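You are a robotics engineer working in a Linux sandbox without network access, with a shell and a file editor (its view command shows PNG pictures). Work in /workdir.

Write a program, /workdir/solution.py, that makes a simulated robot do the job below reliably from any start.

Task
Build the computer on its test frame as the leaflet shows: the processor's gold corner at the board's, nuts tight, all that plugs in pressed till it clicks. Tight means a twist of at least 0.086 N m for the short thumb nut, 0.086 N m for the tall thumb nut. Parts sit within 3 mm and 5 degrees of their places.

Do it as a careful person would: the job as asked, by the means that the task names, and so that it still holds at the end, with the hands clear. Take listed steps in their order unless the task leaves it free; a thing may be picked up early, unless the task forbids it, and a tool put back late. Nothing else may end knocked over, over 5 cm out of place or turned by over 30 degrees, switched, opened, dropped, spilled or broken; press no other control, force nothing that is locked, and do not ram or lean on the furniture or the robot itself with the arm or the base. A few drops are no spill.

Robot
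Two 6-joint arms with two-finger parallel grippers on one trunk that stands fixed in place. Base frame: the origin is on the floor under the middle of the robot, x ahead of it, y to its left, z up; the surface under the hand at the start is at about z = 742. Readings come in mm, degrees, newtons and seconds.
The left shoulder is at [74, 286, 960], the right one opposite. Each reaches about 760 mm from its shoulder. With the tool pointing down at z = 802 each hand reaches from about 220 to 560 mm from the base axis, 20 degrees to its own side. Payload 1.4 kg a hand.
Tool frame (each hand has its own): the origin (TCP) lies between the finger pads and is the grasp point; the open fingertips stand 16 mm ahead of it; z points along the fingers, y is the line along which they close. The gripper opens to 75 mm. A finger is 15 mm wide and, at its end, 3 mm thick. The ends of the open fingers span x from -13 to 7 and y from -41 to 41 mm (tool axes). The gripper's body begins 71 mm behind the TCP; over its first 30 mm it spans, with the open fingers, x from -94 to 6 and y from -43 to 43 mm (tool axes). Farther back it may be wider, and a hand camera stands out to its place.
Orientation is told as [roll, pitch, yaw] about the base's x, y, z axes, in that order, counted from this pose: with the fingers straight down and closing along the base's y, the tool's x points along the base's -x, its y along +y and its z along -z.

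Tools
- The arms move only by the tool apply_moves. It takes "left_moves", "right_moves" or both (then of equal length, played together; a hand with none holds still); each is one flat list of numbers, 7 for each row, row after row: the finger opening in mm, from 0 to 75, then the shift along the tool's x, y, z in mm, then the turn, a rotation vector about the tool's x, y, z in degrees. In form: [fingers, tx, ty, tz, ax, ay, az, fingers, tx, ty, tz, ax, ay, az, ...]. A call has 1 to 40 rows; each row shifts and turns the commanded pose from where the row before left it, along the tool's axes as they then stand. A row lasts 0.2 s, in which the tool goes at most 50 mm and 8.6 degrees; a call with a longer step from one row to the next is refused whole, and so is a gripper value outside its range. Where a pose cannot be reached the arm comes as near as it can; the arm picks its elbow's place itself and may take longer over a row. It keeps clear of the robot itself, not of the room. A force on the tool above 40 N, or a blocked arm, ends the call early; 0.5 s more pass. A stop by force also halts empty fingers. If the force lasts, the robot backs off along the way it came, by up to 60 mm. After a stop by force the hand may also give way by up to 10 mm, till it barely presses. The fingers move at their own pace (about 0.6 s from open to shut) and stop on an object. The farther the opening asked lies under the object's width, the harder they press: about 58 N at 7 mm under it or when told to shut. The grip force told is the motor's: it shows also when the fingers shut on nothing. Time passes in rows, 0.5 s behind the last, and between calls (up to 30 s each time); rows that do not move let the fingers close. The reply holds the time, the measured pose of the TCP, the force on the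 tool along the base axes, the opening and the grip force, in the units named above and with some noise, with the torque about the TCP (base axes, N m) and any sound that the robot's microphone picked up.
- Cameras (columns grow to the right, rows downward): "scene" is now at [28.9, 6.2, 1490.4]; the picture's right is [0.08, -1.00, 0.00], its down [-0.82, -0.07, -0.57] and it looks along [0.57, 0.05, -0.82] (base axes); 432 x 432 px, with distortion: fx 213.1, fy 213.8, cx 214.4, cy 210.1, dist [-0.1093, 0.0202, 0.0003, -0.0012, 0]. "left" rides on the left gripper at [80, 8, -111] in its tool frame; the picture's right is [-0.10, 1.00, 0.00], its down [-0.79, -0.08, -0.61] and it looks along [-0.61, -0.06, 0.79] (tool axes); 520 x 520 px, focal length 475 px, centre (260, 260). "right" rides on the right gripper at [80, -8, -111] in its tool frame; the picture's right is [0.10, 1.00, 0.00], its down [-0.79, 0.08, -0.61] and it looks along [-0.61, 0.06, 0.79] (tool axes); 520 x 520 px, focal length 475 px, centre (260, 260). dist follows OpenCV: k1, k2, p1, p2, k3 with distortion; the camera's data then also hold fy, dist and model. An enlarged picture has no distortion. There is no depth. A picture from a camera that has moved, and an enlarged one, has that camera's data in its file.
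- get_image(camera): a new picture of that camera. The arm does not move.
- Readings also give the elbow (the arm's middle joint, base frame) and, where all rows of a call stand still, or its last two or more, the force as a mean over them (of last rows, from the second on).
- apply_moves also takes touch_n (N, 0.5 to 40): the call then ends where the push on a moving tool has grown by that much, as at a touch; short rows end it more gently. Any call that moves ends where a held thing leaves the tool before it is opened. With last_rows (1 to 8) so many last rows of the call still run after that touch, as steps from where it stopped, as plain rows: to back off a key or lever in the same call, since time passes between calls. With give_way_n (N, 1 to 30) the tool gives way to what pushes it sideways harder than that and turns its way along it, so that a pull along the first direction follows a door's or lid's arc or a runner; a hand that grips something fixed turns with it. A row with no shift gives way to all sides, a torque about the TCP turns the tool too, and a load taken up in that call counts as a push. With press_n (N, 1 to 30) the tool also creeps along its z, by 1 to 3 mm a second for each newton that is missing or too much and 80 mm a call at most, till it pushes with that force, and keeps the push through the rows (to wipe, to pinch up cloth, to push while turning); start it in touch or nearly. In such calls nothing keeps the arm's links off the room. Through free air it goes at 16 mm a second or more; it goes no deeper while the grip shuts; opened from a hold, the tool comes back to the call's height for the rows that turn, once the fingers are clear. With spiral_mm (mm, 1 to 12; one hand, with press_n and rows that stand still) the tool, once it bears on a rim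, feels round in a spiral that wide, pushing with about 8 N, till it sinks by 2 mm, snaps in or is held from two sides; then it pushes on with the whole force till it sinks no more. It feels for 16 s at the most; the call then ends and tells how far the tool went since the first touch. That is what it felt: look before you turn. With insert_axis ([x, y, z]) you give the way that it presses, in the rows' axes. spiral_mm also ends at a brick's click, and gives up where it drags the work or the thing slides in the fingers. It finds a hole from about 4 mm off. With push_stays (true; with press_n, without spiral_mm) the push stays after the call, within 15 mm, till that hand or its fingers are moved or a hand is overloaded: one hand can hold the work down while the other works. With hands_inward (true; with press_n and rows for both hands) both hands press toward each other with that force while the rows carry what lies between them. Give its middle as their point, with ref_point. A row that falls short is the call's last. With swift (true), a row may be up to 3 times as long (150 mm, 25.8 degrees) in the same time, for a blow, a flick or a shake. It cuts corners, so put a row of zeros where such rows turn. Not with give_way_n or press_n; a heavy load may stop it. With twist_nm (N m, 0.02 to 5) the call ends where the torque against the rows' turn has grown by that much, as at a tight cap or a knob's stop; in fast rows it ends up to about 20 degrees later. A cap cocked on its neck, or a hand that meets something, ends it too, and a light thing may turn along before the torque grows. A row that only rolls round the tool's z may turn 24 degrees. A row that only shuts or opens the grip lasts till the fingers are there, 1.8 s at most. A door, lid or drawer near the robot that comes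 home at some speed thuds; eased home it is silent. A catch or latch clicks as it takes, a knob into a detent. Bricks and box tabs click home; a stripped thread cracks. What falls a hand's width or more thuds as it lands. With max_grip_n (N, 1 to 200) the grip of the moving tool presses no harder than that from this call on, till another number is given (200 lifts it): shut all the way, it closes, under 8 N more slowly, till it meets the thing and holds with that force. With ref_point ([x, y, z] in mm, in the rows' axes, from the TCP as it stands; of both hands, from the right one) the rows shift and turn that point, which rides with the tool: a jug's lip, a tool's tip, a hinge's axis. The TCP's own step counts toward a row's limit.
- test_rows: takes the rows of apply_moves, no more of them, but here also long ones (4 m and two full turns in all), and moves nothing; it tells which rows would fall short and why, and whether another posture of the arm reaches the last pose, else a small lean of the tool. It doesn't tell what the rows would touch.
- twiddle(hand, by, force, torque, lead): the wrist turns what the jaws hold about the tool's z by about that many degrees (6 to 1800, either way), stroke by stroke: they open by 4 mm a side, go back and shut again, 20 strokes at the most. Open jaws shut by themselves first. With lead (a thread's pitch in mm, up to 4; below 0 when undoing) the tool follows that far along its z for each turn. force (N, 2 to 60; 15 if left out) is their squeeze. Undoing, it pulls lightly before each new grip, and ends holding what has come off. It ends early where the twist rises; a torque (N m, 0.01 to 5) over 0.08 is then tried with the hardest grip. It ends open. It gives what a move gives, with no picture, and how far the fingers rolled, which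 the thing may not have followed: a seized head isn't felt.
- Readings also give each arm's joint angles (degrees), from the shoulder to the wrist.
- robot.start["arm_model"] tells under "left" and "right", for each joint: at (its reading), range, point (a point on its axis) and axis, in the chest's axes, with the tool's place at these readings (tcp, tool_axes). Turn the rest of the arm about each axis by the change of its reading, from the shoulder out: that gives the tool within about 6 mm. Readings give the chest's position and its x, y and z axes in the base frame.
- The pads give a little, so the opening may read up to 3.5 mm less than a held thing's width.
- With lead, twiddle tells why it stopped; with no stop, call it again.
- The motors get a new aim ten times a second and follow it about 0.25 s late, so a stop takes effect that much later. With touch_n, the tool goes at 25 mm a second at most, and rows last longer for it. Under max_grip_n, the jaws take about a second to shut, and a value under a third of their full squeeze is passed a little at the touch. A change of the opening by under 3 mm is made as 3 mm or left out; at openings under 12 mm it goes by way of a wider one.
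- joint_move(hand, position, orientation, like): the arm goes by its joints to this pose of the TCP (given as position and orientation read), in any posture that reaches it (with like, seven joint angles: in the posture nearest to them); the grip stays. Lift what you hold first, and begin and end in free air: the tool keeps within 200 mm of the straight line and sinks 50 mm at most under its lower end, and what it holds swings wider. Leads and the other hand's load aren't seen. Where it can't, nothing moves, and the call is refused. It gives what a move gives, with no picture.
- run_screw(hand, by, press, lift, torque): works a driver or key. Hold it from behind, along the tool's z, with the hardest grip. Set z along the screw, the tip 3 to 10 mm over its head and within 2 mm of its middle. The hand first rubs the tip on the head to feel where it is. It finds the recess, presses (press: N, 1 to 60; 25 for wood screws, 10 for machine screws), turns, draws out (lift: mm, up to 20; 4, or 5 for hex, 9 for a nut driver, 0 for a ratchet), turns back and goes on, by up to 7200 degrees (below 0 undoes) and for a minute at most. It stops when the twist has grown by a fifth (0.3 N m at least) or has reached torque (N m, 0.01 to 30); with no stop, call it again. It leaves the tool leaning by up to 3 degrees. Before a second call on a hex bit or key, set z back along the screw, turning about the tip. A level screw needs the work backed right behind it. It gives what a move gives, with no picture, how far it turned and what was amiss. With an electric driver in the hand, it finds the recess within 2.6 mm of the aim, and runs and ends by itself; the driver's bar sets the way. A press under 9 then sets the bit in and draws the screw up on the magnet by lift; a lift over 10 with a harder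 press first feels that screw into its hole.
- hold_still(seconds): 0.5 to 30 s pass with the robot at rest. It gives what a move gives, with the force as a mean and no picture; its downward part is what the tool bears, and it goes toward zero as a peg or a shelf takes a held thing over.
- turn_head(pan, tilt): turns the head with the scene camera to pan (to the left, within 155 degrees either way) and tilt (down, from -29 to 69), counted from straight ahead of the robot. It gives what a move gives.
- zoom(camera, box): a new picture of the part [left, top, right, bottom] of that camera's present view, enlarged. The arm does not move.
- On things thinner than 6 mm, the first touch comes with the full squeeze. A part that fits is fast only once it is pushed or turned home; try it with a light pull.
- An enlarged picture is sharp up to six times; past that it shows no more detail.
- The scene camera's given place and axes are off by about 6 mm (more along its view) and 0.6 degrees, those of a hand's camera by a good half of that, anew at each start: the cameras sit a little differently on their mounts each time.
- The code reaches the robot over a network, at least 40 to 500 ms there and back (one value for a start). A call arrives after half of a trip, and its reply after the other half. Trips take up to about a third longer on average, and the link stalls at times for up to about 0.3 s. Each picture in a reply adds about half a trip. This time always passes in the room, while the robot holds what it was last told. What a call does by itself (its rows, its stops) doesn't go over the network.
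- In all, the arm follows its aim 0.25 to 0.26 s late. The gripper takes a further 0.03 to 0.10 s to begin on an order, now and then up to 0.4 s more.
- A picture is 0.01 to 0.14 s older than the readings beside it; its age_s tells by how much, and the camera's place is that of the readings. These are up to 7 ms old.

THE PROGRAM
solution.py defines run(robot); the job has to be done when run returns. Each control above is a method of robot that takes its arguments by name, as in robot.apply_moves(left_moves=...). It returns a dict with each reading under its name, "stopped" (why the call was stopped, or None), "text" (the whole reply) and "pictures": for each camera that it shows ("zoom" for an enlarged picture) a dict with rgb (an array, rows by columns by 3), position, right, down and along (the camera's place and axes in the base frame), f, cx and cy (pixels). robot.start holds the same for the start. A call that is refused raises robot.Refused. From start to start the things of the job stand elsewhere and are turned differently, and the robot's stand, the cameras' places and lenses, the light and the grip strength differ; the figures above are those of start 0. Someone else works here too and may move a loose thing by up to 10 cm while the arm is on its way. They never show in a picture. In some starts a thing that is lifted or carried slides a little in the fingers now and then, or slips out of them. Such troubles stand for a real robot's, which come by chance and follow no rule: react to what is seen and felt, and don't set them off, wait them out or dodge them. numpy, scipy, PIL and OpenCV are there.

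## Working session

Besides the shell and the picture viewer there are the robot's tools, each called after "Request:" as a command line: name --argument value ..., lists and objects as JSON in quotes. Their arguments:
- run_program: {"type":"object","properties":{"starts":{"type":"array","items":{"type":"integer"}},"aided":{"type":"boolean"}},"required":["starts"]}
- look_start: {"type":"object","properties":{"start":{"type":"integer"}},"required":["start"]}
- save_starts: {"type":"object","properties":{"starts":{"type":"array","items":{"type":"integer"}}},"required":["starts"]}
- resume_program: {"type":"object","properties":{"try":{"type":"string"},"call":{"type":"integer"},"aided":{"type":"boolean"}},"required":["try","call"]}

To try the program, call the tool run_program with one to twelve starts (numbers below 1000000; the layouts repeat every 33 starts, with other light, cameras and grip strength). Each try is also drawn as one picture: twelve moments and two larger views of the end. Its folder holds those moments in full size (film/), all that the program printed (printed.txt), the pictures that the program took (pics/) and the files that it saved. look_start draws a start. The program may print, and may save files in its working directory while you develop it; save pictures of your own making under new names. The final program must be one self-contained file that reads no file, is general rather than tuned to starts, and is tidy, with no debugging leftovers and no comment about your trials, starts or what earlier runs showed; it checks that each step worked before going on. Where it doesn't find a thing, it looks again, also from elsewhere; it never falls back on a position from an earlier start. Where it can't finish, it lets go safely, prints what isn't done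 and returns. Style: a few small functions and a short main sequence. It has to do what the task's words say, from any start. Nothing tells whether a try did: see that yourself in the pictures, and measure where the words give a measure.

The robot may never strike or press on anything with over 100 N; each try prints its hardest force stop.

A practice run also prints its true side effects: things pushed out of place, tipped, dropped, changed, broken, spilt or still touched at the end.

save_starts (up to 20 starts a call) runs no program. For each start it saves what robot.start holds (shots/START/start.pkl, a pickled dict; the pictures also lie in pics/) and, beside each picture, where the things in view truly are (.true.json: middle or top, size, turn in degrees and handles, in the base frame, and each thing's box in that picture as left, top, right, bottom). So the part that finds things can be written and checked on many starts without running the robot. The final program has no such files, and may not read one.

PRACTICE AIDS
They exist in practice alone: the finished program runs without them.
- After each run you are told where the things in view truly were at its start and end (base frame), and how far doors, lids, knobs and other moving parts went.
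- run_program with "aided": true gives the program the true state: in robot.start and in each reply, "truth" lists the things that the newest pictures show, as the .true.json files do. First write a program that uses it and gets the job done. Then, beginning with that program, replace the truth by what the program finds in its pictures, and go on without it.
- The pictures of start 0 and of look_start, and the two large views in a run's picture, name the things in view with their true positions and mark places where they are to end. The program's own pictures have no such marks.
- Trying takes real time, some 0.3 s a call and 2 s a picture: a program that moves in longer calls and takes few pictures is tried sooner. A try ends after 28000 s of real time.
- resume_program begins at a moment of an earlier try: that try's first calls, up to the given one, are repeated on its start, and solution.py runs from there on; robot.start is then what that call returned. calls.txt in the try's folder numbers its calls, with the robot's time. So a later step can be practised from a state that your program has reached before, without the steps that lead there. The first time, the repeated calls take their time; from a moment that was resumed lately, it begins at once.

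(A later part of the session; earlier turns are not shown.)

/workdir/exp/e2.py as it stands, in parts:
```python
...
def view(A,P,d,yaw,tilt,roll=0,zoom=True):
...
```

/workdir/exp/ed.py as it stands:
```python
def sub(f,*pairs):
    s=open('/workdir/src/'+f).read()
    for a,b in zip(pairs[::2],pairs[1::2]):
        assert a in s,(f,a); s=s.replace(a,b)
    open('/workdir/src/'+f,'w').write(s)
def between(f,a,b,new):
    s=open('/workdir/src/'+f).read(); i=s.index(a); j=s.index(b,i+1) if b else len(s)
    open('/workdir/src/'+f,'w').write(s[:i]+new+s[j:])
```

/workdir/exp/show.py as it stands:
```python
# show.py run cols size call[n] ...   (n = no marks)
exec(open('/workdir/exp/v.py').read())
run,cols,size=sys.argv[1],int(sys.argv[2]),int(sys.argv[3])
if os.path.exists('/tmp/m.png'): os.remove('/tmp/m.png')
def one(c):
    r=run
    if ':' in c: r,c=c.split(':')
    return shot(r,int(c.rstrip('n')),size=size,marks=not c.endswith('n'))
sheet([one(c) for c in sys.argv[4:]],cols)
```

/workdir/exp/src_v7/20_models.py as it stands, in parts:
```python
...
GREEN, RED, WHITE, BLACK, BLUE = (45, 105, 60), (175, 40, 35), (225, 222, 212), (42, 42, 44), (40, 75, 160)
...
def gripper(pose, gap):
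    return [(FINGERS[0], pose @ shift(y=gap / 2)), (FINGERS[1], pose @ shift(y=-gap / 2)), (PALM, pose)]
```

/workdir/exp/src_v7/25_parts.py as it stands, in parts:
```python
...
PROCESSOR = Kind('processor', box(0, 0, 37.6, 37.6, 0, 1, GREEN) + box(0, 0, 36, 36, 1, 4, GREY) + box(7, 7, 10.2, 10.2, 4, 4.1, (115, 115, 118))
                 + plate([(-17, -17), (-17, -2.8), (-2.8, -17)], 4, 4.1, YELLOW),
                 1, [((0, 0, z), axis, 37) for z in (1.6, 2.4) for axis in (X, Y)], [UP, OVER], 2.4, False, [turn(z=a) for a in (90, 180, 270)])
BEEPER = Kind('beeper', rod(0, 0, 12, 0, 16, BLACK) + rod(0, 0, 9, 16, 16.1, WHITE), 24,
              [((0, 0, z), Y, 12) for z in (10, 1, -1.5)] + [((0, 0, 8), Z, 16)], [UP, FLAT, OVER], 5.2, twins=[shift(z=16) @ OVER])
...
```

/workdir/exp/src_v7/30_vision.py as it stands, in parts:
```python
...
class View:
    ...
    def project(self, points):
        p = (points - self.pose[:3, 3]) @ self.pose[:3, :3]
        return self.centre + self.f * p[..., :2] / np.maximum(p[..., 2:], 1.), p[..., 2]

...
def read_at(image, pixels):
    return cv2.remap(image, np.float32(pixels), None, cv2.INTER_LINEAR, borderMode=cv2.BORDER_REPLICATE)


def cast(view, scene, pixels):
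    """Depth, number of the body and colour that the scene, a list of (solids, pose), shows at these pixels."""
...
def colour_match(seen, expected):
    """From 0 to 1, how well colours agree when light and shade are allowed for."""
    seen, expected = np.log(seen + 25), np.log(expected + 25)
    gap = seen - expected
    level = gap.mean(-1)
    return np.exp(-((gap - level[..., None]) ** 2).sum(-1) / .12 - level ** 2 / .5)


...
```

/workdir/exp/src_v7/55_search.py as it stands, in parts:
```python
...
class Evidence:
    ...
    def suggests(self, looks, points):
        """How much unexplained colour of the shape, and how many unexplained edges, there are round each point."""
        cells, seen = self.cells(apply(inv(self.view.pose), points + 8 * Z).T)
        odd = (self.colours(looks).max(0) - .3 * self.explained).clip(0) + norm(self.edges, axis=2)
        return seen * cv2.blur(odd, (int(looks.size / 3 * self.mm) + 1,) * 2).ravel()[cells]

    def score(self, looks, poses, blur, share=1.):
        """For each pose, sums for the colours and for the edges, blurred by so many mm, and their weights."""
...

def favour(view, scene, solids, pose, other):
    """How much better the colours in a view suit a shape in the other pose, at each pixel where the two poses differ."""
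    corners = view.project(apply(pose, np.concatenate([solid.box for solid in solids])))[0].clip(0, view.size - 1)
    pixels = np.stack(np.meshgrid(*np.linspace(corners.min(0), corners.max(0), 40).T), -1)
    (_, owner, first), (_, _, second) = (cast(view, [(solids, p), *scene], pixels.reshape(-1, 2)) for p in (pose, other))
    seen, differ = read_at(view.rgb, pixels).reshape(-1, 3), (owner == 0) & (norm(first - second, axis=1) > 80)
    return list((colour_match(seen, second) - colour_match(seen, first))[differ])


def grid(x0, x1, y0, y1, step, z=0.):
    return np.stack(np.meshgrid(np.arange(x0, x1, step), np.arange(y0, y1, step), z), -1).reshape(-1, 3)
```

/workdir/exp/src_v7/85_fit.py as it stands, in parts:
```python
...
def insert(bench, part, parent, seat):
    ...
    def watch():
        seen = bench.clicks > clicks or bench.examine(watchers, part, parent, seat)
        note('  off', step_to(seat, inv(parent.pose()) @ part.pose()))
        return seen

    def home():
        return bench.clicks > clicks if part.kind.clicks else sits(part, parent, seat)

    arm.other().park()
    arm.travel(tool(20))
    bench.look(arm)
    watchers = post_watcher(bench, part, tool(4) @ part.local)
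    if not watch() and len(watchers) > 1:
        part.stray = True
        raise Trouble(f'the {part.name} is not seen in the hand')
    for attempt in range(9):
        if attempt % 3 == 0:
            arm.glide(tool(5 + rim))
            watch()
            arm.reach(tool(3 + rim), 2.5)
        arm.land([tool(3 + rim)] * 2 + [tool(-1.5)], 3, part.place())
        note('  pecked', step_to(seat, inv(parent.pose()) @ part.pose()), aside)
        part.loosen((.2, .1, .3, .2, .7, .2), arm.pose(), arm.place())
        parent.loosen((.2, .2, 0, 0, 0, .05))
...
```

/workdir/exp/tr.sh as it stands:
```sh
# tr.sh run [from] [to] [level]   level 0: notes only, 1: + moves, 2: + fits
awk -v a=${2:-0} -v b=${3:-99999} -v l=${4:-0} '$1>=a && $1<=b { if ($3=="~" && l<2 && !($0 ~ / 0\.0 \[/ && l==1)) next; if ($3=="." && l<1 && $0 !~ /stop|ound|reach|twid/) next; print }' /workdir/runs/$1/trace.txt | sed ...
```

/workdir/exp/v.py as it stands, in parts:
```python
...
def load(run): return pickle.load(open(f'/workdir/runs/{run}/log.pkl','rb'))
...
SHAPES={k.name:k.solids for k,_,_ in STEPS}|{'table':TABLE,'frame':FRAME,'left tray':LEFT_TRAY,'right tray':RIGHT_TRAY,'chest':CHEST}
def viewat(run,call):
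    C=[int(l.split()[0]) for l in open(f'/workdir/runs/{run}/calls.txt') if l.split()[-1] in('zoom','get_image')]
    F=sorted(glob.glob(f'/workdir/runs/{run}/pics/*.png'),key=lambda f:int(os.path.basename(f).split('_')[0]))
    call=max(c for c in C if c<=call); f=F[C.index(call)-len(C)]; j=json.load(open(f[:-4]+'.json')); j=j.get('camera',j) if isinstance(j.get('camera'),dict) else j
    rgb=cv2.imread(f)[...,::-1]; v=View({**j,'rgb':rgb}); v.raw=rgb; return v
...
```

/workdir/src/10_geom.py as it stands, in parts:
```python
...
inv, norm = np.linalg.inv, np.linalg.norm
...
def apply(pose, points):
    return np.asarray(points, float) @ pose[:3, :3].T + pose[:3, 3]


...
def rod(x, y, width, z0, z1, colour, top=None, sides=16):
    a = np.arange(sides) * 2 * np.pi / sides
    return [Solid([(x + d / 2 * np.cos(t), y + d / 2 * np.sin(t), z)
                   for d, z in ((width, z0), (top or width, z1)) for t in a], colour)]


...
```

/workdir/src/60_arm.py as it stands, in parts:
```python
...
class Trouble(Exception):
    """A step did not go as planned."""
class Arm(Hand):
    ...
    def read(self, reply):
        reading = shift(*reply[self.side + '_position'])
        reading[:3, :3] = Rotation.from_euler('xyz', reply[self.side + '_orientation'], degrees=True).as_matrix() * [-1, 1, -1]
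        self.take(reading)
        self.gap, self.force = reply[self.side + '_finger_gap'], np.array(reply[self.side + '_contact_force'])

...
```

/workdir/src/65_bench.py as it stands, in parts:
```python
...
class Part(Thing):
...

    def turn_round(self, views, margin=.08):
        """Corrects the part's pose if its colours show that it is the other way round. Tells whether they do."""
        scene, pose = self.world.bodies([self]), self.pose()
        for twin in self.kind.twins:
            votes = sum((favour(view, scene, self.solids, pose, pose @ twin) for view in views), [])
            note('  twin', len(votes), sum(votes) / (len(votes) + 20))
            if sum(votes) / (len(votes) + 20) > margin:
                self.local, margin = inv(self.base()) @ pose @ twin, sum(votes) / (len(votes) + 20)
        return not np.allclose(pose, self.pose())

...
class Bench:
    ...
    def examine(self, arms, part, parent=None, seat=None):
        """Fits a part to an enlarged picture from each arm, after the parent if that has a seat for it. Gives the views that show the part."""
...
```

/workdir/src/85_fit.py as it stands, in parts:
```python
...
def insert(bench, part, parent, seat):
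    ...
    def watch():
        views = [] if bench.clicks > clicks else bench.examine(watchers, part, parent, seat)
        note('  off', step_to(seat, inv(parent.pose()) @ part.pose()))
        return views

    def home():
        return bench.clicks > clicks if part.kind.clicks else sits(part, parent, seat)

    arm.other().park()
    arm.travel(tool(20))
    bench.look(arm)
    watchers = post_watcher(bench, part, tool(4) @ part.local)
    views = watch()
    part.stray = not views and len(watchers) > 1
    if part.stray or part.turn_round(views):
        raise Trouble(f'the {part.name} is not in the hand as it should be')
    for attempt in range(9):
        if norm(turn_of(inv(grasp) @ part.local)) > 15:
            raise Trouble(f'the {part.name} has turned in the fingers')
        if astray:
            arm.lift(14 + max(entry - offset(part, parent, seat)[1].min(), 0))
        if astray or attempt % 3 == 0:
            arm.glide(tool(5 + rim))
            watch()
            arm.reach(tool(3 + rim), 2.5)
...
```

View /tmp/m.png

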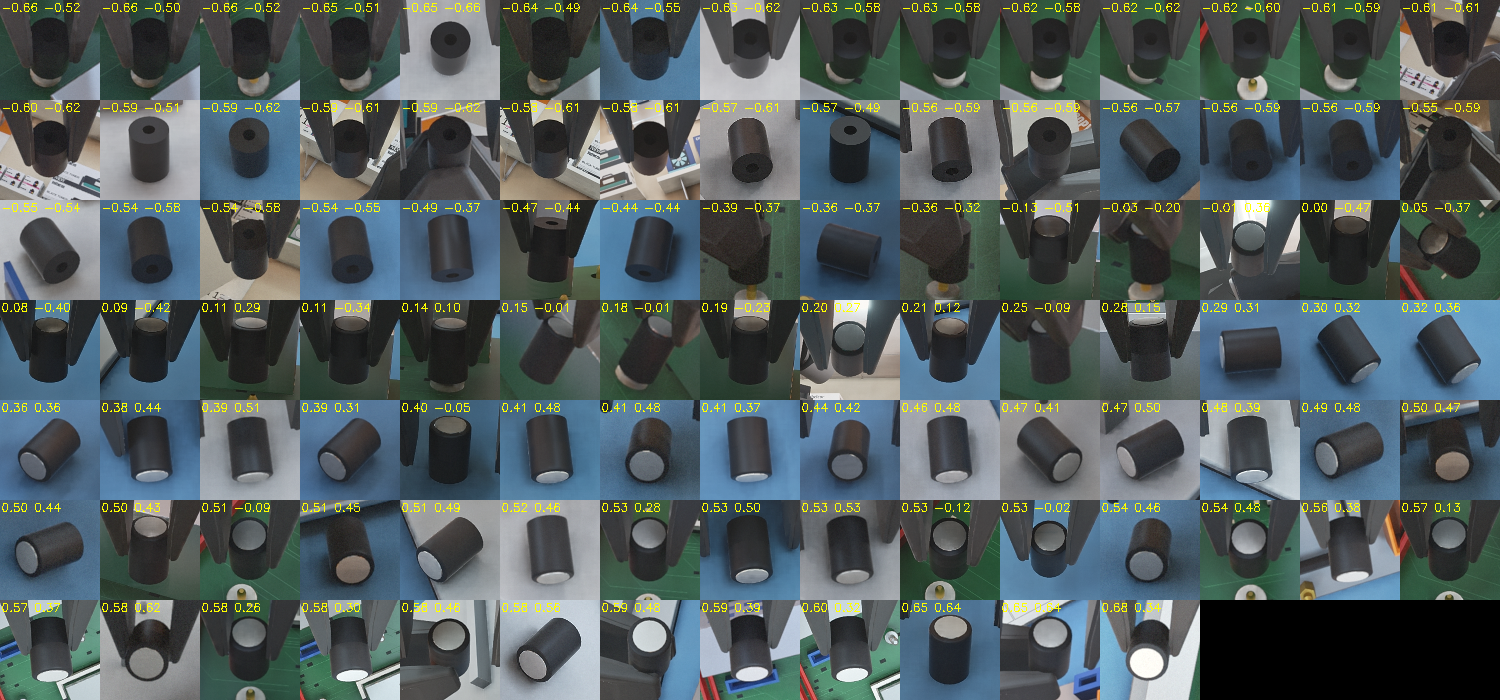

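```bash
cd /workdir; cat > /tmp/e.py <<'EOF'
exec(open('/workdir/exp/ed.py').read())
between('55_search.py',"def favour(","def grid(",'''def favour(view, scene, solids, pose, other):
    """How much better the colours in a view suit a shape in the other pose, at each pixel where the two poses differ."""
    corners = view.project(apply(pose, np.concatenate([solid.box for solid in solids])))[0].clip(0, view.size - 1)
    pixels = np.stack(np.meshgrid(*np.linspace(corners.min(0), corners.max(0), 60).T), -1)
    (_, owner, first), (_, _, second) = (cast(view, [(solids, p), *scene], pixels.reshape(-1, 2)) for p in (pose, other))
    seen, differ = read_at(view.rgb, pixels).reshape(-1, 3), (owner == 0) & (norm(first - second, axis=1) > 80)
    border = (owner == 0) & ~differ & (cv2.dilate(np.uint8(differ).reshape(60, 60), np.ones((5, 5))).ravel() > 0)
    seen = seen * (np.median(first[border].sum(1) / (seen[border].sum(1) + 9)) if border.any() else 1)
    return list((colour_match(seen, second) - colour_match(seen, first))[differ])


''')
sub('25_parts.py',"rod(0, 0, 9, 16, 16.1, WHITE)","rod(0, 0, 9, 16, 16.1, (115, 115, 115))")
sub('65_bench.py',"margin=.08","margin=.15","(len(votes) + 20)","(len(votes) + 45)")
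sub('85_fit.py',"""    views = watch()
    part.stray = not views and len(watchers) > 1
    if part.stray or part.turn_round(views):
        raise Trouble(f'the {part.name} is not in the hand as it should be')
""","""    if not watch() and len(watchers) > 1:
        part.stray = True
        raise Trouble(f'the {part.name} is not seen in the hand')
""","""        views = [] if bench.clicks > clicks else bench.examine(watchers, part, parent, seat)
""","""        seen = bench.clicks > clicks or bench.examine(watchers, part, parent, seat)
""","""        return views

    def home""","""        return seen

    def home""")
EOF
python /tmp/e.py; cat > /tmp/tc.py <<'EOF'
exec(open('/workdir/exp/v.py').read())
for run in sorted(os.listdir('runs')):
    if run[:3] not in('027','028') or not os.path.exists(f'runs/{run}/seen.pkl'): continue
    o=[]
    for e in [e for e in seen(run)['seen'] if e['name']=='processor' and e['support'] and e['call']][:16]:
        v=viewat(run,e['call']); v.pose=e['camera']; P=e['pose']
        scene=[(SHAPES[n],Q) for n,Q in e['poses'] if n!='processor']+[b for Q,g in e['hands'] for b in gripper(Q,g)]
        o.append('%.2f'%max(sum(a:=favour(v,scene,PROCESSOR.solids,P,P@t))/(len(a)+45) for t in PROCESSOR.twins))
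    print(run,*o)
EOF
python /tmp/tc.py; W=170 bash exp/tr.sh 028_start6 1082 1381 0 | grep -v 'pressed\|stops so' | head -120
```

```text
027_start14 -0.31 -0.25 -0.23 -0.18 -0.17 -0.18 -0.17 -0.11 -0.18 -0.34 -0.30
027_start18 -0.27 -0.17 -0.11 -0.29 -0.15 -0.15 -0.37 -0.15 -0.37 -0.15 -0.38 -0.17
027_start2 0.12 0.11 0.06 -0.38 -0.47 -0.12 -0.18 -0.19 -0.36 -0.19 -0.36 -0.22 -0.23 -0.37 -0.12 -0.18
027_start9
028_start12 -0.32 -0.31 -0.29 -0.20 -0.24 -0.19 -0.24 -0.17 -0.25 -0.42 -0.38
028_start6 -0.46 -0.41 -0.43 -0.35 -0.43 -0.37 -0.46 -0.34 -0.44 -0.38 -0.51
028_start8 -0.37 -0.37 -0.37 -0.21 -0.35 -0.25 -0.35 -0.25 -0.36 -0.48 -0.37
028_start9 -0.45 -0.43 -0.42 -0.14 -0.12 -0.16 -0.10 -0.12 -0.10 -0.15 -0.08 -0.42 -0.15
1082 t2288 STEP 13 graphics card
1082 t2288 STATE 13
1082 t2288 way [('right', (14.5), array([-6.3, 0 , 71.3]), 0)] 0.96 [271.2 -81.1 764.6]
1091 t2308 grasp off [1 -0.8 0 0 -0.3 -0.1]
1093 t2311  r n4 p[430.4 -378.7 866.7] F[-0.3 -0.1 -1] g0.0 stopped in row 4 (right hand): the held thing left the tool; the commanded pose is now the measured one
1093 t2311 TROUBLE the graphics card has slipped out of the hand
1115 t2334 way [('right', (14.5), array([-6.3, -46.9, 70.8]), 51)] 8.4 [271.2 -81.1 764.6]
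1122 t2350 grasp off [-0.8 1 -0.4 0.2 0 -0.4]
1126 t2357 watcher 2.16 [-172.3 185.8 278.4]
1130 t2365 off [1.7 -5.5 27.3 -0.7 -0.4 0.2]
1133 t2368 off [-1.6 0.8 12.1 -0.1 0.2 -0.1]
1134 t2372 pecked [0 -1.2 4.1 -0.1 -0.1 0] [0 0]
1136 t2372 off [-0.3 -0.6 4.3 -0.1 -0.2 -0]
1144 t2383 off [0 -0.2 1.2 1.5 -0.8 -0.2]
1145 t2387 pecked [-0.3 0 4.7 0 0 0.1] [-0.1 0.4]
1147 t2387 off [0 -0.5 4.9 -0.1 -0.1 -0.1]
1154 t2397 off [0 -0.2 1.3 1.5 -0.5 -0.4]
1155 t2402 pecked [-0.5 -0.9 5 -0.1 -0.3 0] [0 0.3]
1157 t2402 off [-0.6 -0.8 5.6 -0.2 -0.3 0]
1164 t2412 off [0 -0.2 1.3 1.5 -1.1 -0.3]
1167 t2415 off [-0.7 0.3 10.4 0 -0.2 -0.1]
1168 t2420 pecked [-1.2 -0.8 3.8 -0.4 0.1 0.1] [0.4 1.1]
1170 t2420 off [-0.5 -0.5 4.4 -0.3 0.1 -0]
1177 t2430 off [-0.2 -0.3 1.2 1.6 -0.2 -0.1]
1178 t2434 pecked [-0.9 -0.2 3.3 -0.7 -0.3 0.1] [0.1 1]
1180 t2434 off [-0.5 -0.6 3.8 -0.7 -0.3 0]
1187 t2444 off [-0.1 -0.1 1.1 1.5 -0.8 0.1]
1188 t2449 pecked [1.8 2.8 7.2 0.1 -0.3 0.1] [1 1.2]
1190 t2449 off [1.4 2.9 7.7 0.1 -0.4 0]
1193 t2452 off [-1 1.7 13.9 0.3 0 0.3]
1195 t2458 pecked [-1.5 -0.3 3.3 -0.3 0 0.2] [-0.1 0.5]
1197 t2458 off [-0.4 -0.7 3.7 -0.3 0 0]
1205 t2469 off [-0.1 -0.2 1.1 1.6 -0.4 -0.1]
1206 t2474 pecked [0.2 -1.2 3.6 -0.2 -0.1 -0.1] [0 -0.1]
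1208 t2474 off [-0.3 -0.7 3.5 -0.4 -0.2 0]
1216 t2485 off [-0.2 -0.2 1.2 1.5 -0.6 -0.1]
1216 t2485 TROUBLE the graphics card has turned in the fingers
1218 t2490 way [('right', (14.9), array([-6.4, -45.7, 73]), 12)] 13.95 [271.4 -81.2 764.6]
1221 t2502 watcher 2.55 [-150 279 203.4]
1225 t2510 off [-0.7 -1.4 26.8 -0.1 0.1 -0]
1228 t2514 off [-1.1 -0.9 11.9 -0.2 0.2 -0.1]
1229 t2519 pecked [-0.5 -0.6 3 -0.3 0.1 0.1] [0 0]
1231 t2519 off [-0.4 -0.5 3.3 -0.2 0.1 -0]
1239 t2530 off [0 -0.2 1.2 1.5 -0.2 -0.2]
1240 t2534 pecked [-0.2 -0.2 1.7 -0.3 0.2 -0.1] [0.4 0]
1242 t2534 off [-0.2 -0.5 1.6 -0.3 0.2 -0.2]
1250 t2546 off [-0.1 -0.2 1.2 1.5 -0.2 -0.4]
1251 t2550 pecked [-0.8 0 1.9 -0.2 0.4 -0.1] [0.5 0.6]
1253 t2550 off [-0.3 -0.4 2.1 -0.3 0.3 -0.2]
1261 t2561 off [-0.2 -0.2 1.3 1.5 0.3 -0.2]
1264 t2565 off [2 0.4 12.2 0 0 -0.1]
1265 t2569 pecked [-1 -0.8 1.5 -0.4 0.3 -0] [0.3 0.4]
1267 t2569 off [-0.5 -0.3 2.1 -0.4 0.2 -0.1]
1275 t2580 off [-0.2 0 1.2 1.4 -0.2 -0.2]
1276 t2584 pecked [-0.2 -0.3 2.5 -0.3 -0.2 0.1] [1.1 0.7]
1278 t2584 off [-0.2 -0.3 2.6 -0.2 -0.2 -0]
1287 t2597 off [-0.2 0.1 1.5 1.5 -0.8 -0.1]
1288 t2601 pecked [-0.5 -0.1 1.9 -0.7 -0.1 -0.1] [0.6 1.2]
1290 t2601 off [-0.3 -0.2 2 -0.6 0 -0.2]
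1299 t2614 off [-0.1 0.1 1.5 1.4 -0.4 -0.3]
1299 t2614 TROUBLE the graphics card has turned in the fingers
1321 t2654 way [('right', (14.9), array([-6.2, -43.2, 74]), 0)] 1.94 [271.5 -81.8 764.6]
1324 t2665 watcher 3.21 [24.3 334.3 171.4]
1328 t2671 off [-0.4 -3.5 25.1 -2 1.3 -0.1]
1331 t2675 off [-1.5 -1.5 12.6 -0.4 0.4 -0.1]
1333 t2680 pecked [0.1 -0.1 3 0.4 0 -0.2] [0 0]
1335 t2680 off [-0.5 0.5 3.4 0.4 0 -0.1]
1344 t2692 off [-0.2 0.8 1.6 2 -0.9 -0.3]
1345 t2696 pecked [0.4 0 1.7 0.2 -0.3 -0.1] [0.1 0]
1347 t2696 off [-0.5 0.4 1.9 0.3 -0.2 -0]
1356 t2709 off [-0.3 0.5 1.7 2.2 -0.9 -0.1]
1357 t2713 pecked [-0.3 0.3 1.7 0.4 -0.3 -0.1] [0.2 -0.5]
1359 t2713 off [-0.4 0.3 1.7 0.6 -0.2 -0.2]
1368 t2726 off [-0.3 0.5 1.6 2 -0.5 -0.2]
1371 t2729 off [1.7 -1.6 11.3 0.2 -0.4 -0.2]
1372 t2733 pecked [-0.8 0.8 3 0.4 0.4 0] [0.8 -0.5]
1374 t2733 off [-0.6 0.5 3.3 0.5 0.3 0]
1378 t2741 off [0.4 2 -1.7 0.8 0.3 -0.2]
1381 t2745 STEP 14 power supply
1381 t2745 STATE 14
```

```bash
cd /workdir; for r in runs/02*; do [ -f $r/trace.txt ] && awk -v r=$(basename $r) '$3=="STEP"{s=$4" "$5} /left the tool/ {print r, $1, $2, s}' $r/trace.txt; done; W=170 bash exp/tr.sh 028_start12 397 541 0 | grep -v 'pressed\|stops so'; W=250 bash exp/tr.sh 028_start9 540 545 0; W=250 bash exp/tr.sh 028_start8 896 960 0; python exp/pk.py 028_start8 6; python exp/pk.py 028_start12 6 10;  python exp/show.py 027_start2 4 380 $(python - <<'EOF'
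exec(open('/workdir/exp/v.py').read())
print(*[str(e['call']) for e in seen('027_start2')['seen'] if e['name']=='processor' and e['support'] and e['call']][:4])
EOF
)
```

```text
021_start0 399 t990 2 short
021_start0 399 t990 2 short
021_start0 1153 t2195 10 tall
021_start0 1153 t2195 10 tall
021_start7 451 t1047 3 processor
021_start7 451 t1047 3 processor
021_start9 820 t1831 9 finned
021_start9 820 t1831 9 finned
021_start9 1791 t3781 15 solid
021_start9 1791 t3781 15 solid
021_start9 2016 t4306 18 aerial
021_start9 2016 t4306 18 aerial
022_start5 830 t1887 10 tall
022_start5 833 t1900 10 tall
025_start14 132 t271 1 short
025_start14 433 t824 3 processor
025_start14 1076 t2037 13 graphics
028_start12 977 t2047 13 graphics
028_start6 1093 t2311 13 graphics
028_start8 1111 t2284 13 graphics
397 t872 seated [-0.2 -0.3 0 -0.2 0.1 0.2]
397 t872 twin 557 -0.36
397 t872 twin 542 -0.39
397 t872 twin 567 -0.4
397 t872 STEP 4 beeper
397 t872 STATE 4
404 t891 twin 97 0.53
404 t891 way [('left', (12), array([14.2, 0 , -0.2]), 6), ('right', (12), array([0 , -1.5, 27.2]), 89)] 8.19 [412.5 -2.4 765.9]
407 t904 twin 121 -0.61
414 t911 grasp off [-1.7 0.5 -2.1 0.4 0.3 -0.1]
428 t929 pass off [0.2 0.1 -0.1 -0.2 -0.1 -0.1]
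432 t941 TROUBLE the fingers missed the beeper
433 t942 way [('left', (11.7), array([10.5, 0.4, -0.5]), 46), ('right', (12.0), array([0 , -1.5, 27.2]), 48)] 6.76 [412.5 -2.4 765.9]
445 t959 pass off [-0.6 0.2 -0.8 -0.1 0.1 0.1]
451 t974 watcher 5.54 [-288.9 79.2 242]
455 t983 off [3.5 -4.3 23.9 -1.5 -2.7 0.7]
455 t983 twin 384 0.74
455 t983 TROUBLE the beeper is not in the hand as it should be
457 t988 way [('right', (11.3), array([-0.4, 2.9, -14.6]), 5), ('left', (12.0), array([1.2, -0.7, 25.2]), 174)] 6.14 [410.4 -2.4 765.9]
470 t1017 pass off [-0.3 -0.3 1.1 -0.2 0 0]
476 t1038 watcher 3.65 [11.5 -362.3 117.3]
480 t1048 off [-1.6 -0.6 24.9 0.5 -1 1]
480 t1048 twin 18 0.38
480 t1048 TROUBLE the beeper is not in the hand as it should be
503 t1091 way [('left', (11.0), array([-1.9, -0.9, -10.6]), 1), ('right', (12.0), array([2.4, -9 , 23.4]), 144)] 6.46 [413.4 -1.3 766]
518 t1120 pass off [-0.7 -0.6 1.1 -0.1 -0.2 0.1]
524 t1137 watcher 3.65 [-310 93.4 208.6]
528 t1145 off [-4.6 2 25 -1.5 -0.1 -0.1]
528 t1145 twin 195 -0.09
531 t1149 off [-1.8 3.1 10.4 -0.1 0.2 0.4]
533 t1153 pecked [0.8 -1.6 0.7 -0.3 -0.2 -0.1] [0 0]
535 t1153 off [0.1 -0.3 1.1 -0.2 -0.3 0.1]
538 t1160 off [-0.9 -1.8 -2 -0.6 -0.4 -0]
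541 t1164 STEP 5 wireless card
541 t1164 STATE 5
541 t1164 way [('left', (3.3), array([0 , 0 , 36.3]), 0)] 0.9 [346 -8.4 764.7]
540 t1026 STEP 7 memory module
540 t1026 STATE 7
540 t1026 way [('right', (6), array([0 , -8.2, 39.2]), 35)] 2.23 [407.3 117.9 764.6]
542 t1036  r n24 p[99.6 -4.9 943.9] F[-1.3 -1.9 -4] g17.2 right hand out of reach, approached as far as the arm can: row 4 (row 4: the arm would meet the robot's body; short by 11.0 mm and 1.0 degrees)
542 t1036 TROUBLE a pose was out of reach
896 t1796 STEP 11 tall thumb nut
896 t1796 STATE 11
903 t1818 way [('left', (10), array([14.2, 0 , 12.2]), 0), ('right', (16), array([0 , 1.2, 51.2]), 85)] 5.04 [387.1 -122.8 774.3]
910 t1830 grasp off [-0.2 0.5 -1.1 -0.1 0 -0.2]
924 t1848 pass off [-0.2 0.2 -1 -0.3 0.1 0.1]
930 t1863 watcher 2.8 [-395.9 133.5 214.9]
931 t1872  l n31 p[136.5 -22 954.5] F[0.6 -1.6 -0.4] g75.0 left hand out of reach, approached as far as the arm can: row 29 (row 29: the arm would meet the robot's body; short by 16.0 mm and 2.0 degrees)
931 t1872 TROUBLE a pose was out of reach
935 t1876 way [('right', (14.8), array([0 , 1.7, 52.6]), 5)] 0.22 [387.1 -122.9 774.3]
938 t1886 watcher 3.22 [-395.9 133.5 214.9]
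939 t1894  l n31 p[136.3 -19.5 966.3] F[1 0.4 -0.1] g75.0 left hand out of reach, approached as far as the arm can: row 29 (row 29: the arm would meet the robot's body; short by 17.0 mm and 2.0 degrees)
939 t1894 TROUBLE a pose was out of reach
943 t1898 way [('right', (14.8), array([0 , 1.7, 52.6]), 5)] 3.89 [349 89 742.1]

6 coin cel: 629(0.2,4.1,16.2|) 632(1.3,2.4,10.6|) * 637(1.4,-0.0,5.3|) * 640(1.4,-0.0,5.3|) * 643(1.4,-0.2,5.0|) 646(-1.4,2.6,7.7|) * 650(-4.1,-2.1,6.6|) * 653(-3.2,-1.6,6.4|) * 656(-2.4,2.1,6.7|) 659(0.8,0.5,10.7|) * 662(1.5,-0.0,5.7|) * 665(1.4,-0.1,5.8|) * 668(1.9,-0.0,5.1|) 677(-4.7,-0.3,22.1|) 680(-1.6,0.2,12.1|) * 684(1.1,-0.2,5.2|) SNAP 687(-0.8,0.4,-2.5|)

6 coin cel: 587(1.9,2.4,22.6|) 590(-0.6,-1.3,12.3|) * 594(-2.0,0.3,0.4|) 603(-1.6,-0.1,-0.1|) * 606(-1.6,0.2,-0.2|) 615(-1.8,-0.2,0.0|) * 618(-1.3,-0.1,0.0|) 627(-1.2,-0.3,0.1|) 630(-1.3,-1.2,10.0|) * 635(1.9,-0.0,5.2|) * 638(1.8,-0.0,4.7|) SNAP 640(0.7,0.2,-1.4|) 
10 tall thu: 759(1.7,2.1,25.4|1.5,1.8,25.3) 762(0.2,-1.0,12.1|0.3,-1.1,12.3) * 766(-0.7,-2.2,7.8|-0.9,-3.0,8.3) * 769(-0.2,-2.4,9.9|-1.9,-2.9,8.3) * 772(-1.7,-0.8,8.2|-2.7,-0.9,8.3) 775(-2.8,-0.1,11.0|-3.6,0.2,11.3) * 779(1.4,1.4,7.7|0.4,0.9,8.3) * 782(0.7,0.6,7.3|-0.6,1.0,7.3) * 785(0.6,-0.1,4.7|0.3,-0.1,5.3) S790(0.6,-0.3,4.6|0.3,-0.1,5.3)
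```

View /tmp/m.png

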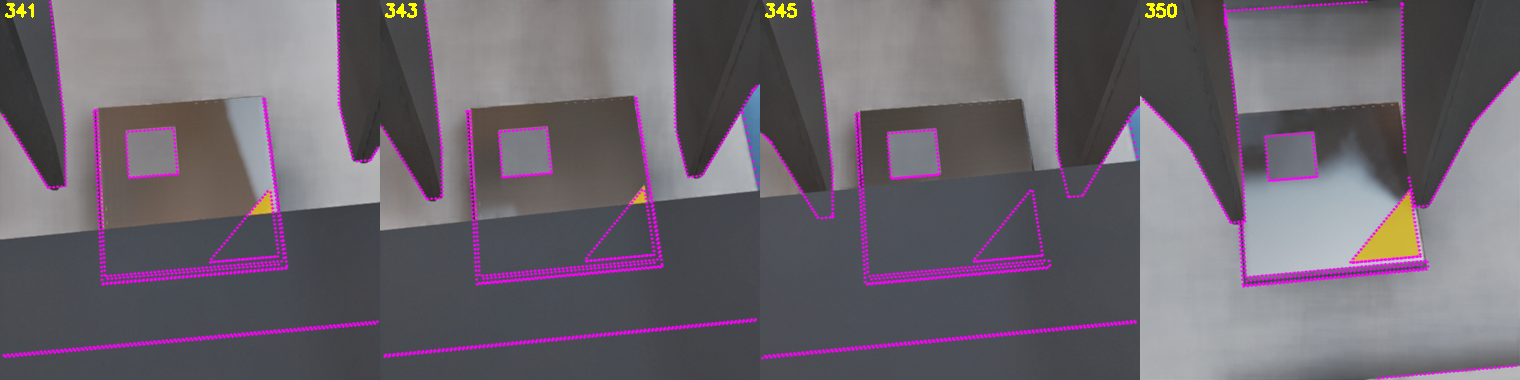

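```bash
cd /workdir; for r in runs/025* runs/027* runs/028*; do [ -f $r/trace.txt ] && { echo $r; awk '$3=="STEP"{s=$4} s==13 && ($3=="way"||$3=="grasp"){print; if($3=="grasp"){getline; print; getline; print; if(++n==1) exit}}' $r/trace.txt | sed -e 's/  */ /g; s/np\.[a-z]*64//g' | cut -c1-150; }; done; python exp/show.py 028_start6 4 380 1087 1089 1106 1114 028_start8:1107 028_start8:1132 028_start12:974 028_start12:1000
```

```text
runs/025_start14
1066 t2006 way [('right', (14.5), array([-6.3, -2.5, 70.1]), 10), ('left', (60.0), array([ 7. , -62.3, 38.5]), 90)] 20.21 [ 340.5 -201. 762. ]
1074 t2034 grasp off [-0.6 -0.1 -0.2 -0. -0.2 -0.3]
1075 t2035 . apply r n1 p[ 517.9 -290. 817.4] F[-1.6 -0.6 1.5] g14.0 right joints allow a turn about the tool's z of: [110.0, -120.0]
1076 t2037 . apply r n4 p[ 520. -289.6 865.1] F[-0.3 -1. -0.3] g0.0 right joints allow a turn about the tool's z of: [110.0, -120.0] stopped in row 4 
runs/025_start18
988 t1675 way [('right', (14.5), array([-6.3, -4.9, 69.4]), 20)] 1.61 [364.9 84.4 765.6]
996 t1687 grasp off [-0.3 0.1 -0.6 0.5 -0.1 0.1]
997 t1688 . apply r n1 p[ 365. -324.5 815.5] F[-0.8 -1.5 1.8] g14.2 right joints allow a turn about the tool's z of: [130.0, -120.0]
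998 t1690 . apply r n4 p[ 364.3 -324.1 859.4] F[ 3. 0.3 -3.6] g14.2 right joints allow a turn about the tool's z of: [130.0, -120.0]
runs/025_start19
832 t1640 way [('right', (14.5), array([ -6.3, -53.4, 65.3]), 55), ('left', (14.5), array([-6.3, 8.7, 64.7]), 45)] 9.33 [ 379.6 -184.9 765.4]
841 t1658 grasp off [ 0.4 0.1 -0. 0.1 0.1 -0.2]
842 t1659 . apply r n1 p[ 417.7 -384. 813.1] F[ 0. -0.9 0.3] g14.1 right joints allow a turn about the tool's z of: [140.0, -100.0]
843 t1660 . apply r n4 p[ 418.3 -383.1 859.7] F[ 0.2 -0.1 -3.4] g14.1 right joints allow a turn about the tool's z of: [130.0, -100.0]
runs/025_start2
907 t1874 way [('right', (14.5), array([-6.3, -2.8, 72.1]), 10), ('left', (60.0), array([ 9. , 58.6, 38.5]), 90)] 16.8 [ 296.5 -207. 762.1]
917 t1908 grasp off [-0.5 -0.3 -0.7 -0.1 0.2 -0.1]
918 t1909 . apply r n1 p[ 374.1 -278.1 818.9] F[-1.2 0.1 -0.4] g13.9 right joints allow a turn about the tool's z of: [110.0, -130.0]
919 t1911 . apply r n4 p[ 376.2 -277.5 862.8] F[-0.2 0.1 -3.5] g13.9 right joints allow a turn about the tool's z of: [110.0, -130.0]
runs/027_start14
975 t1929 way [('right', (14.5), array([-6.3, -1.3, 71.2]), 5), ('left', (56.6), array([-21.1, -38.1, 38.3]), 90)] 17.97 [417. -92.5 742.9]
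985 t1969 grasp off [ 0.4 0.2 -0.3 -0. 0.1 -0. ]
986 t1970 . apply r n1 p[ 520.6 -286.2 818.5] F[6.3 0.8 0.4] g14.0 right joints allow a turn about the tool's z of: [110.0, -120.0]
987 t1972 . apply r n4 p[ 520.7 -285.8 863.2] F[ 6.4 -0.5 -1.9] g14.0 right joints allow a turn about the tool's z of: [110.0, -120.0]
runs/027_start18
858 t1677 way [('right', (14.5), array([-6.3, -5.6, 71.3]), 20)] 1.6 [366.6 83.3 764.4]
867 t1695 grasp off [ 0.4 0.1 -0.4 0.1 0.1 0.1]
868 t1696 . apply r n1 p[ 366.1 -325.9 818.7] F[ 3.2 0.5 -0.7] g14.2 right joints allow a turn about the tool's z of: [130.0, -120.0]
869 t1697 . apply r n4 p[ 366.3 -325.7 863.2] F[ 1.5 -0.1 -4.3] g14.2 right joints allow a turn about the tool's z of: [130.0, -120.0]
runs/027_start2
1177 t2433 way [('right', (14.5), array([-6.3, 1.4, 72.2]), 5), ('left', (56.6), array([-22.3, -35.6, 38.3]), 90)] 12.44 [438. 347.5 749.4]
1189 t2466 grasp off [-0.8 -1.6 -1.8 -0.3 0. 0.1]
1190 t2467 . apply r n1 p[ 376.8 -278.9 818.1] F[1.5 0.4 0.7] g14.2 right joints allow a turn about the tool's z of: [110.0, -130.0] stops so far: 3, 
1191 t2469 . apply r n4 p[ 377. -278.7 864.5] F[-1.6 0.7 -4.9] g14.2 right joints allow a turn about the tool's z of: [110.0, -130.0] stops so far: 3,
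runs/027_start9
runs/028_start12
967 t2024 way [('right', (14.5), array([-6.3, -2.8, 72.1]), 10)] 1.06 [294.4 -60. 764.5]
975 t2044 grasp off [ 0.1 0.6 0.1 -0.2 -0. 0.1]
976 t2045 . apply r n1 p[ 491.1 -314.2 820.2] F[-1.9 -0.5 1.2] g14.0 right joints allow a turn about the tool's z of: [120.0, -120.0]
977 t2047 . apply r n4 p[ 492.5 -314.6 868.8] F[ 0.5 -0.1 0.5] g0.0 right joints allow a turn about the tool's z of: [120.0, -120.0] stopped in row 4 
runs/028_start6
1082 t2288 way [('right', (14.5), array([-6.3, 0. , 71.3]), 0)] 0.96 [271.2 -81.1 764.6]
1091 t2308 grasp off [ 1. -0.8 -0. -0. -0.3 -0.1]
1092 t2309 . apply r n1 p[ 428.4 -378.7 819.5] F[0.9 0.1 0.7] g13.9 right joints allow a turn about the tool's z of: [130.0, -110.0]
1093 t2311 . apply r n4 p[ 430.4 -378.7 866.7] F[-0.3 -0.1 -1. ] g0.0 right joints allow a turn about the tool's z of: [130.0, -110.0] stopped in row 
runs/028_start8
1099 t2259 way [('right', (14.5), array([-6.3, -1.3, 71.2]), 5)] 1.02 [298.3 -71.7 764.7]
1109 t2281 grasp off [-0.8 0.7 -1.6 0.3 -0.1 -0.1]
1110 t2282 . apply r n1 p[ 488.3 -319.6 818.3] F[ 0.3 -0.3 -0.1] g14.0 right joints allow a turn about the tool's z of: [120.0, -120.0]
1111 t2284 . apply r n4 p[ 490.7 -320.7 866.6] F[0.2 0.2 1.2] g0.0 right joints allow a turn about the tool's z of: [120.0, -120.0] stopped in row 4 (
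runs/028_start9
910 t1754 way [('right', (14.5), array([-6.3, -8.7, 64.7]), 45)] 3.73 [411.2 150.2 764.5]
918 t1772 grasp off [-0.2 0.3 -1. 0.2 -0.1 0.3]
919 t1774 . apply r n1 p[ 508.9 -282.4 811.3] F[-0.2 -1. 2.3] g14.2 right joints allow a turn about the tool's z of: [120.0, -110.0]
920 t1775 . apply r n4 p[ 508.8 -284.1 857.2] F[-5.8 0.5 -3.1] g14.2 right joints allow a turn about the tool's z of: [120.0, -110.0]
```

View /tmp/m.png

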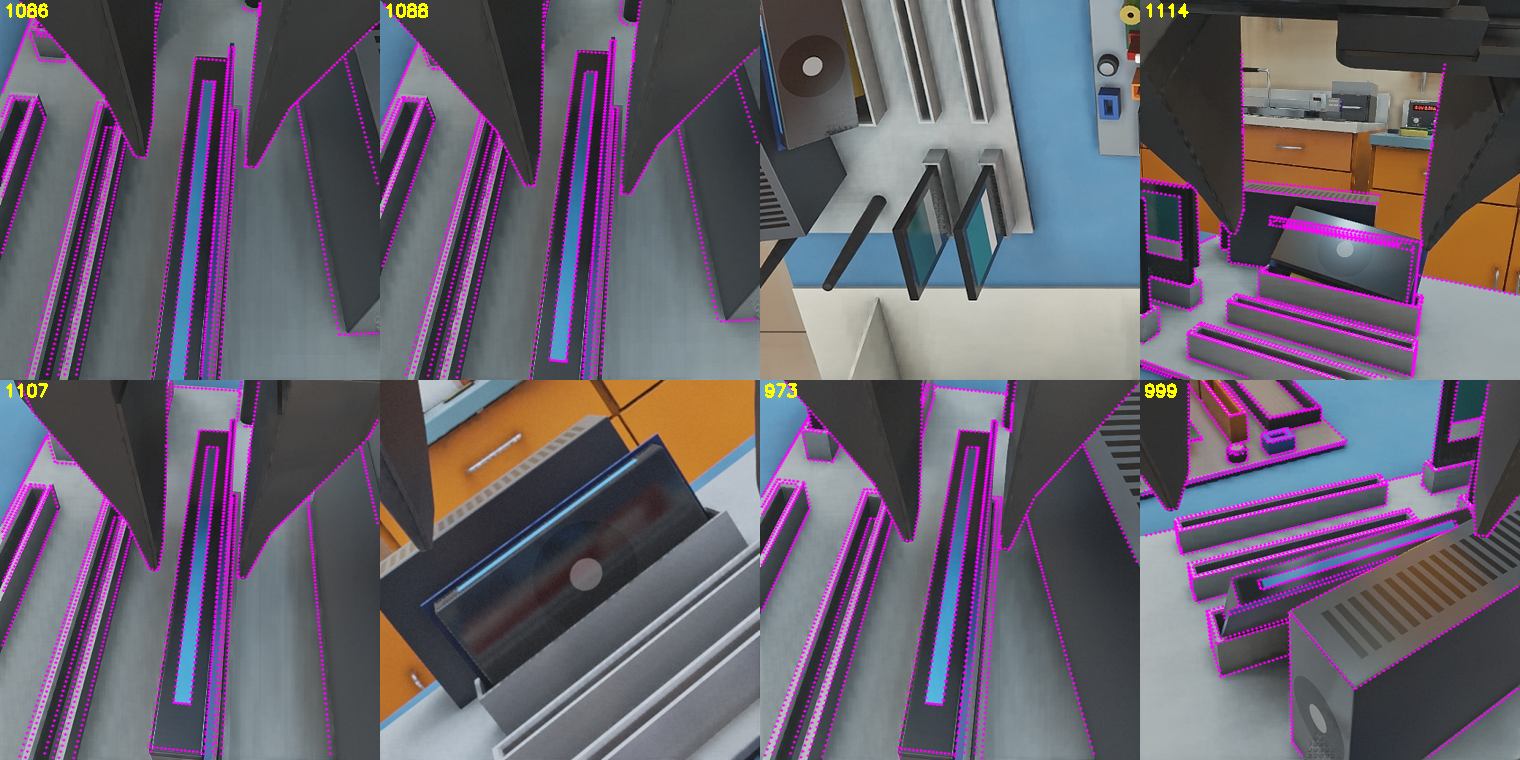

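```bash
cd /workdir; ls runs/028_start8/film | head -20; grep -h "meet the robot" runs/02[2-8]*/trace.txt | sed -e 's/  */ /g; s/[a-z]* joints allow[^]]*]//; s/hand out of reach, approached as far as the arm can//' | cut -c1-190
```

```text
00_0s.png
01_94s.png
02_166s.png
03_267s.png
04_426s.png
05_659s.png
06_953s.png
07_1271s.png
08_1571s.png
09_1934s.png
10_2381s.png
11_2784s.png
122 t230 . apply r n6 p[307. -31.6 871.6] F[1.4 0.4 0.5] g20.4 right : row 5 (row 5: the arm would meet the robot's body; short by 4.0 mm and 1.0 degrees) 
1134 t1870 . apply r n4 p[ 406.6 -112.6 832.2] F[ 1.8 -0.1 22.5] g5.9 right : row 2 (row 2: the arm would meet the robot's body; short by 7.0 mm and 1.0 degrees) 
877 t1719 . apply l n4 p[ 364.4 -191. 823.9] F[-1.1 2.1 14.7] g14.1 left : row 3 (row 3: the arm would meet the robot's body; short by 8.0 mm and 1.0 degrees) 
887 t1732 . apply l n4 p[ 363.8 -191.2 823.9] F[-0.3 0.4 14.5] g14.1 left : row 4 (row 4: the arm would meet the robot's body; short by 8.0 mm and 1.0 degrees) 
268 t590 . apply l n27 p[189.2 319.3 856.6] F[ 1.3 -1. 2.6] g31.0 left : row 26 (row 26: the arm would meet the robot's body; short by 19.0 mm and 0.0 degrees) 
284 t616 . apply l n18 p[183.2 315.8 865.2] F[10.1 -1. 7.9] g31.0 left : row 17 (row 17: the arm would meet the robot's body; short by 21.0 mm and 0.0 degrees) 
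314 t697 . apply l n19 p[185.7 321.1 866.9] F[ 3.3 -0.6 5.4] g30.7 left : row 18 (row 18: the arm would meet the robot's body; short by 24.0 mm and 0.0 degrees) 
330 t723 . apply l n18 p[191.8 318.1 855.5] F[1.4 0.8 1.5] g30.7 left : row 17 (row 17: the arm would meet the robot's body; short by 22.0 mm and 0.0 degrees) 
771 t1569 . apply r n22 p[ 226.7 -361.7 861.8] F[-0.8 0.3 2.7] g71.0 right : row 20 (row 20: the arm would meet the robot's body; short by 5.0 mm and 0.0 degrees) 
798 t1590 . apply r n28 p[ 228.1 -362.7 834.1] F[ 1.4 0.8 -2.9] g58.7 right : row 2 (row 2: the arm would meet the robot's body; short by 13.0 mm and 0.0 degrees) 
737 t1550 . apply l n4 p[ 321.6 -148.8 790.8] F[-0.7 1.1 11.4] g2.0 left : row 1 (row 1: the arm would meet the robot's body; short by 6.0 mm and 1.0 degrees) 
931 t1872 . apply l n31 p[136.5 -22. 954.5] F[ 0.6 -1.6 -0.4] g75.0 left : row 29 (row 29: the arm would meet the robot's body; short by 16.0 mm and 2.0 degrees) 
939 t1894 . apply l n31 p[136.3 -19.5 966.3] F[ 1. 0.4 -0.1] g75.0 left : row 29 (row 29: the arm would meet the robot's body; short by 17.0 mm and 2.0 degrees) 
542 t1036 . apply r n24 p[ 99.6 -4.9 943.9] F[-1.3 -1.9 -4. ] g17.2 right : row 4 (row 4: the arm would meet the robot's body; short by 11.0 mm and 1.0 degrees) 
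```

View /workdir/runs/028_start8/film.png

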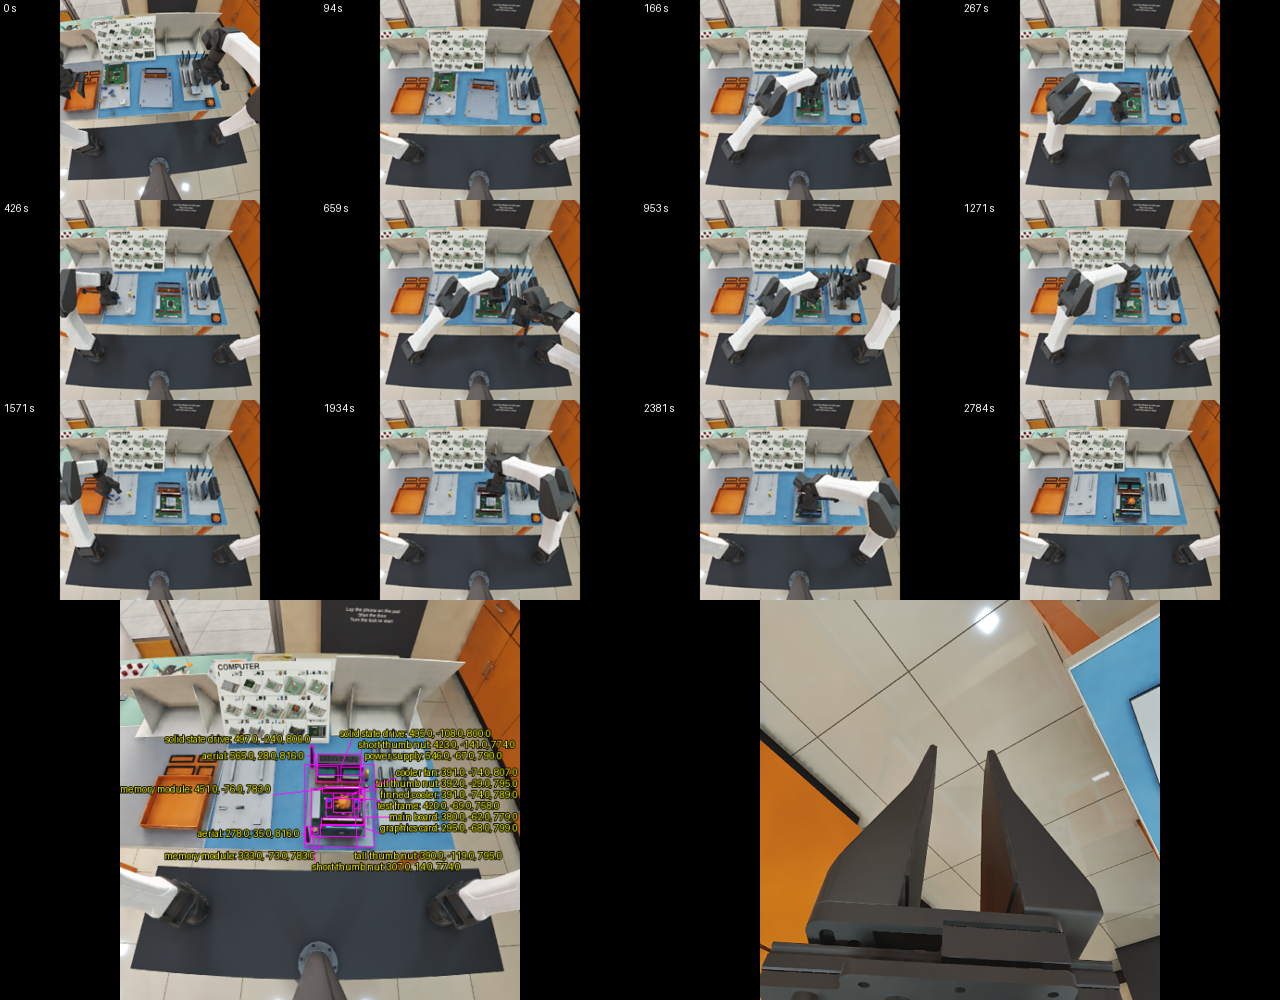

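```bash
cd /workdir; f=$(ls runs/028_start8/pics/*scene*.png | sed -n 2p); ls runs/028_start8/pics | head -6; cat ${f%.png}.json | head -40; python - <<EOF
import cv2,json,numpy as np
f="$f"; j=json.load(open(f[:-4]+'.json')); j=j.get('camera',j) if isinstance(j.get('camera'),dict) else j
im=cv2.imread(f); R=np.array([j['right'],j['down'],j['along']]); K=np.array([[j['f'],0,j['cx']],[0,j.get('fy',j['f']),j['cy']],[0,0,1.]])
im=cv2.resize(im,None,fx=2,fy=2)
for x in range(-200,201,50):
  for y in (-50,0,50):
    p=(np.array([x,y,830.])-j['position'])@R.T
    u=cv2.projectPoints(p[None],np.zeros(3),np.zeros(3),K,np.array(j['dist']))[0].ravel()*2
    cv2.circle(im,tuple(int(a) for a in u),2,(0,255,255),-1)
    if y==50: cv2.putText(im,str(x),(int(u[0])-50,int(u[1])),0,.4,(0,255,255),1)
cv2.imwrite('/tmp/m.png',im[500:,250:650])
EOF
```

```text
000_left.json
000_left.png
000_right.json
000_right.png
000_scene.json
000_scene.png
{"position": [23.4, 0.0, 1484.4], "right": [-0.0003, -1.0, 0.0], "down": [-0.8667, 0.0002, -0.4988], "along": [0.4988, -0.0001, -0.8667], "f": 265.1, "cx": 214.4, "cy": 210.1, "fy": 265.9, "dist": [-0.1093, 0.0202, 0.0003, -0.0012, 0], "model": "radial", "age_s": 0.052}
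```

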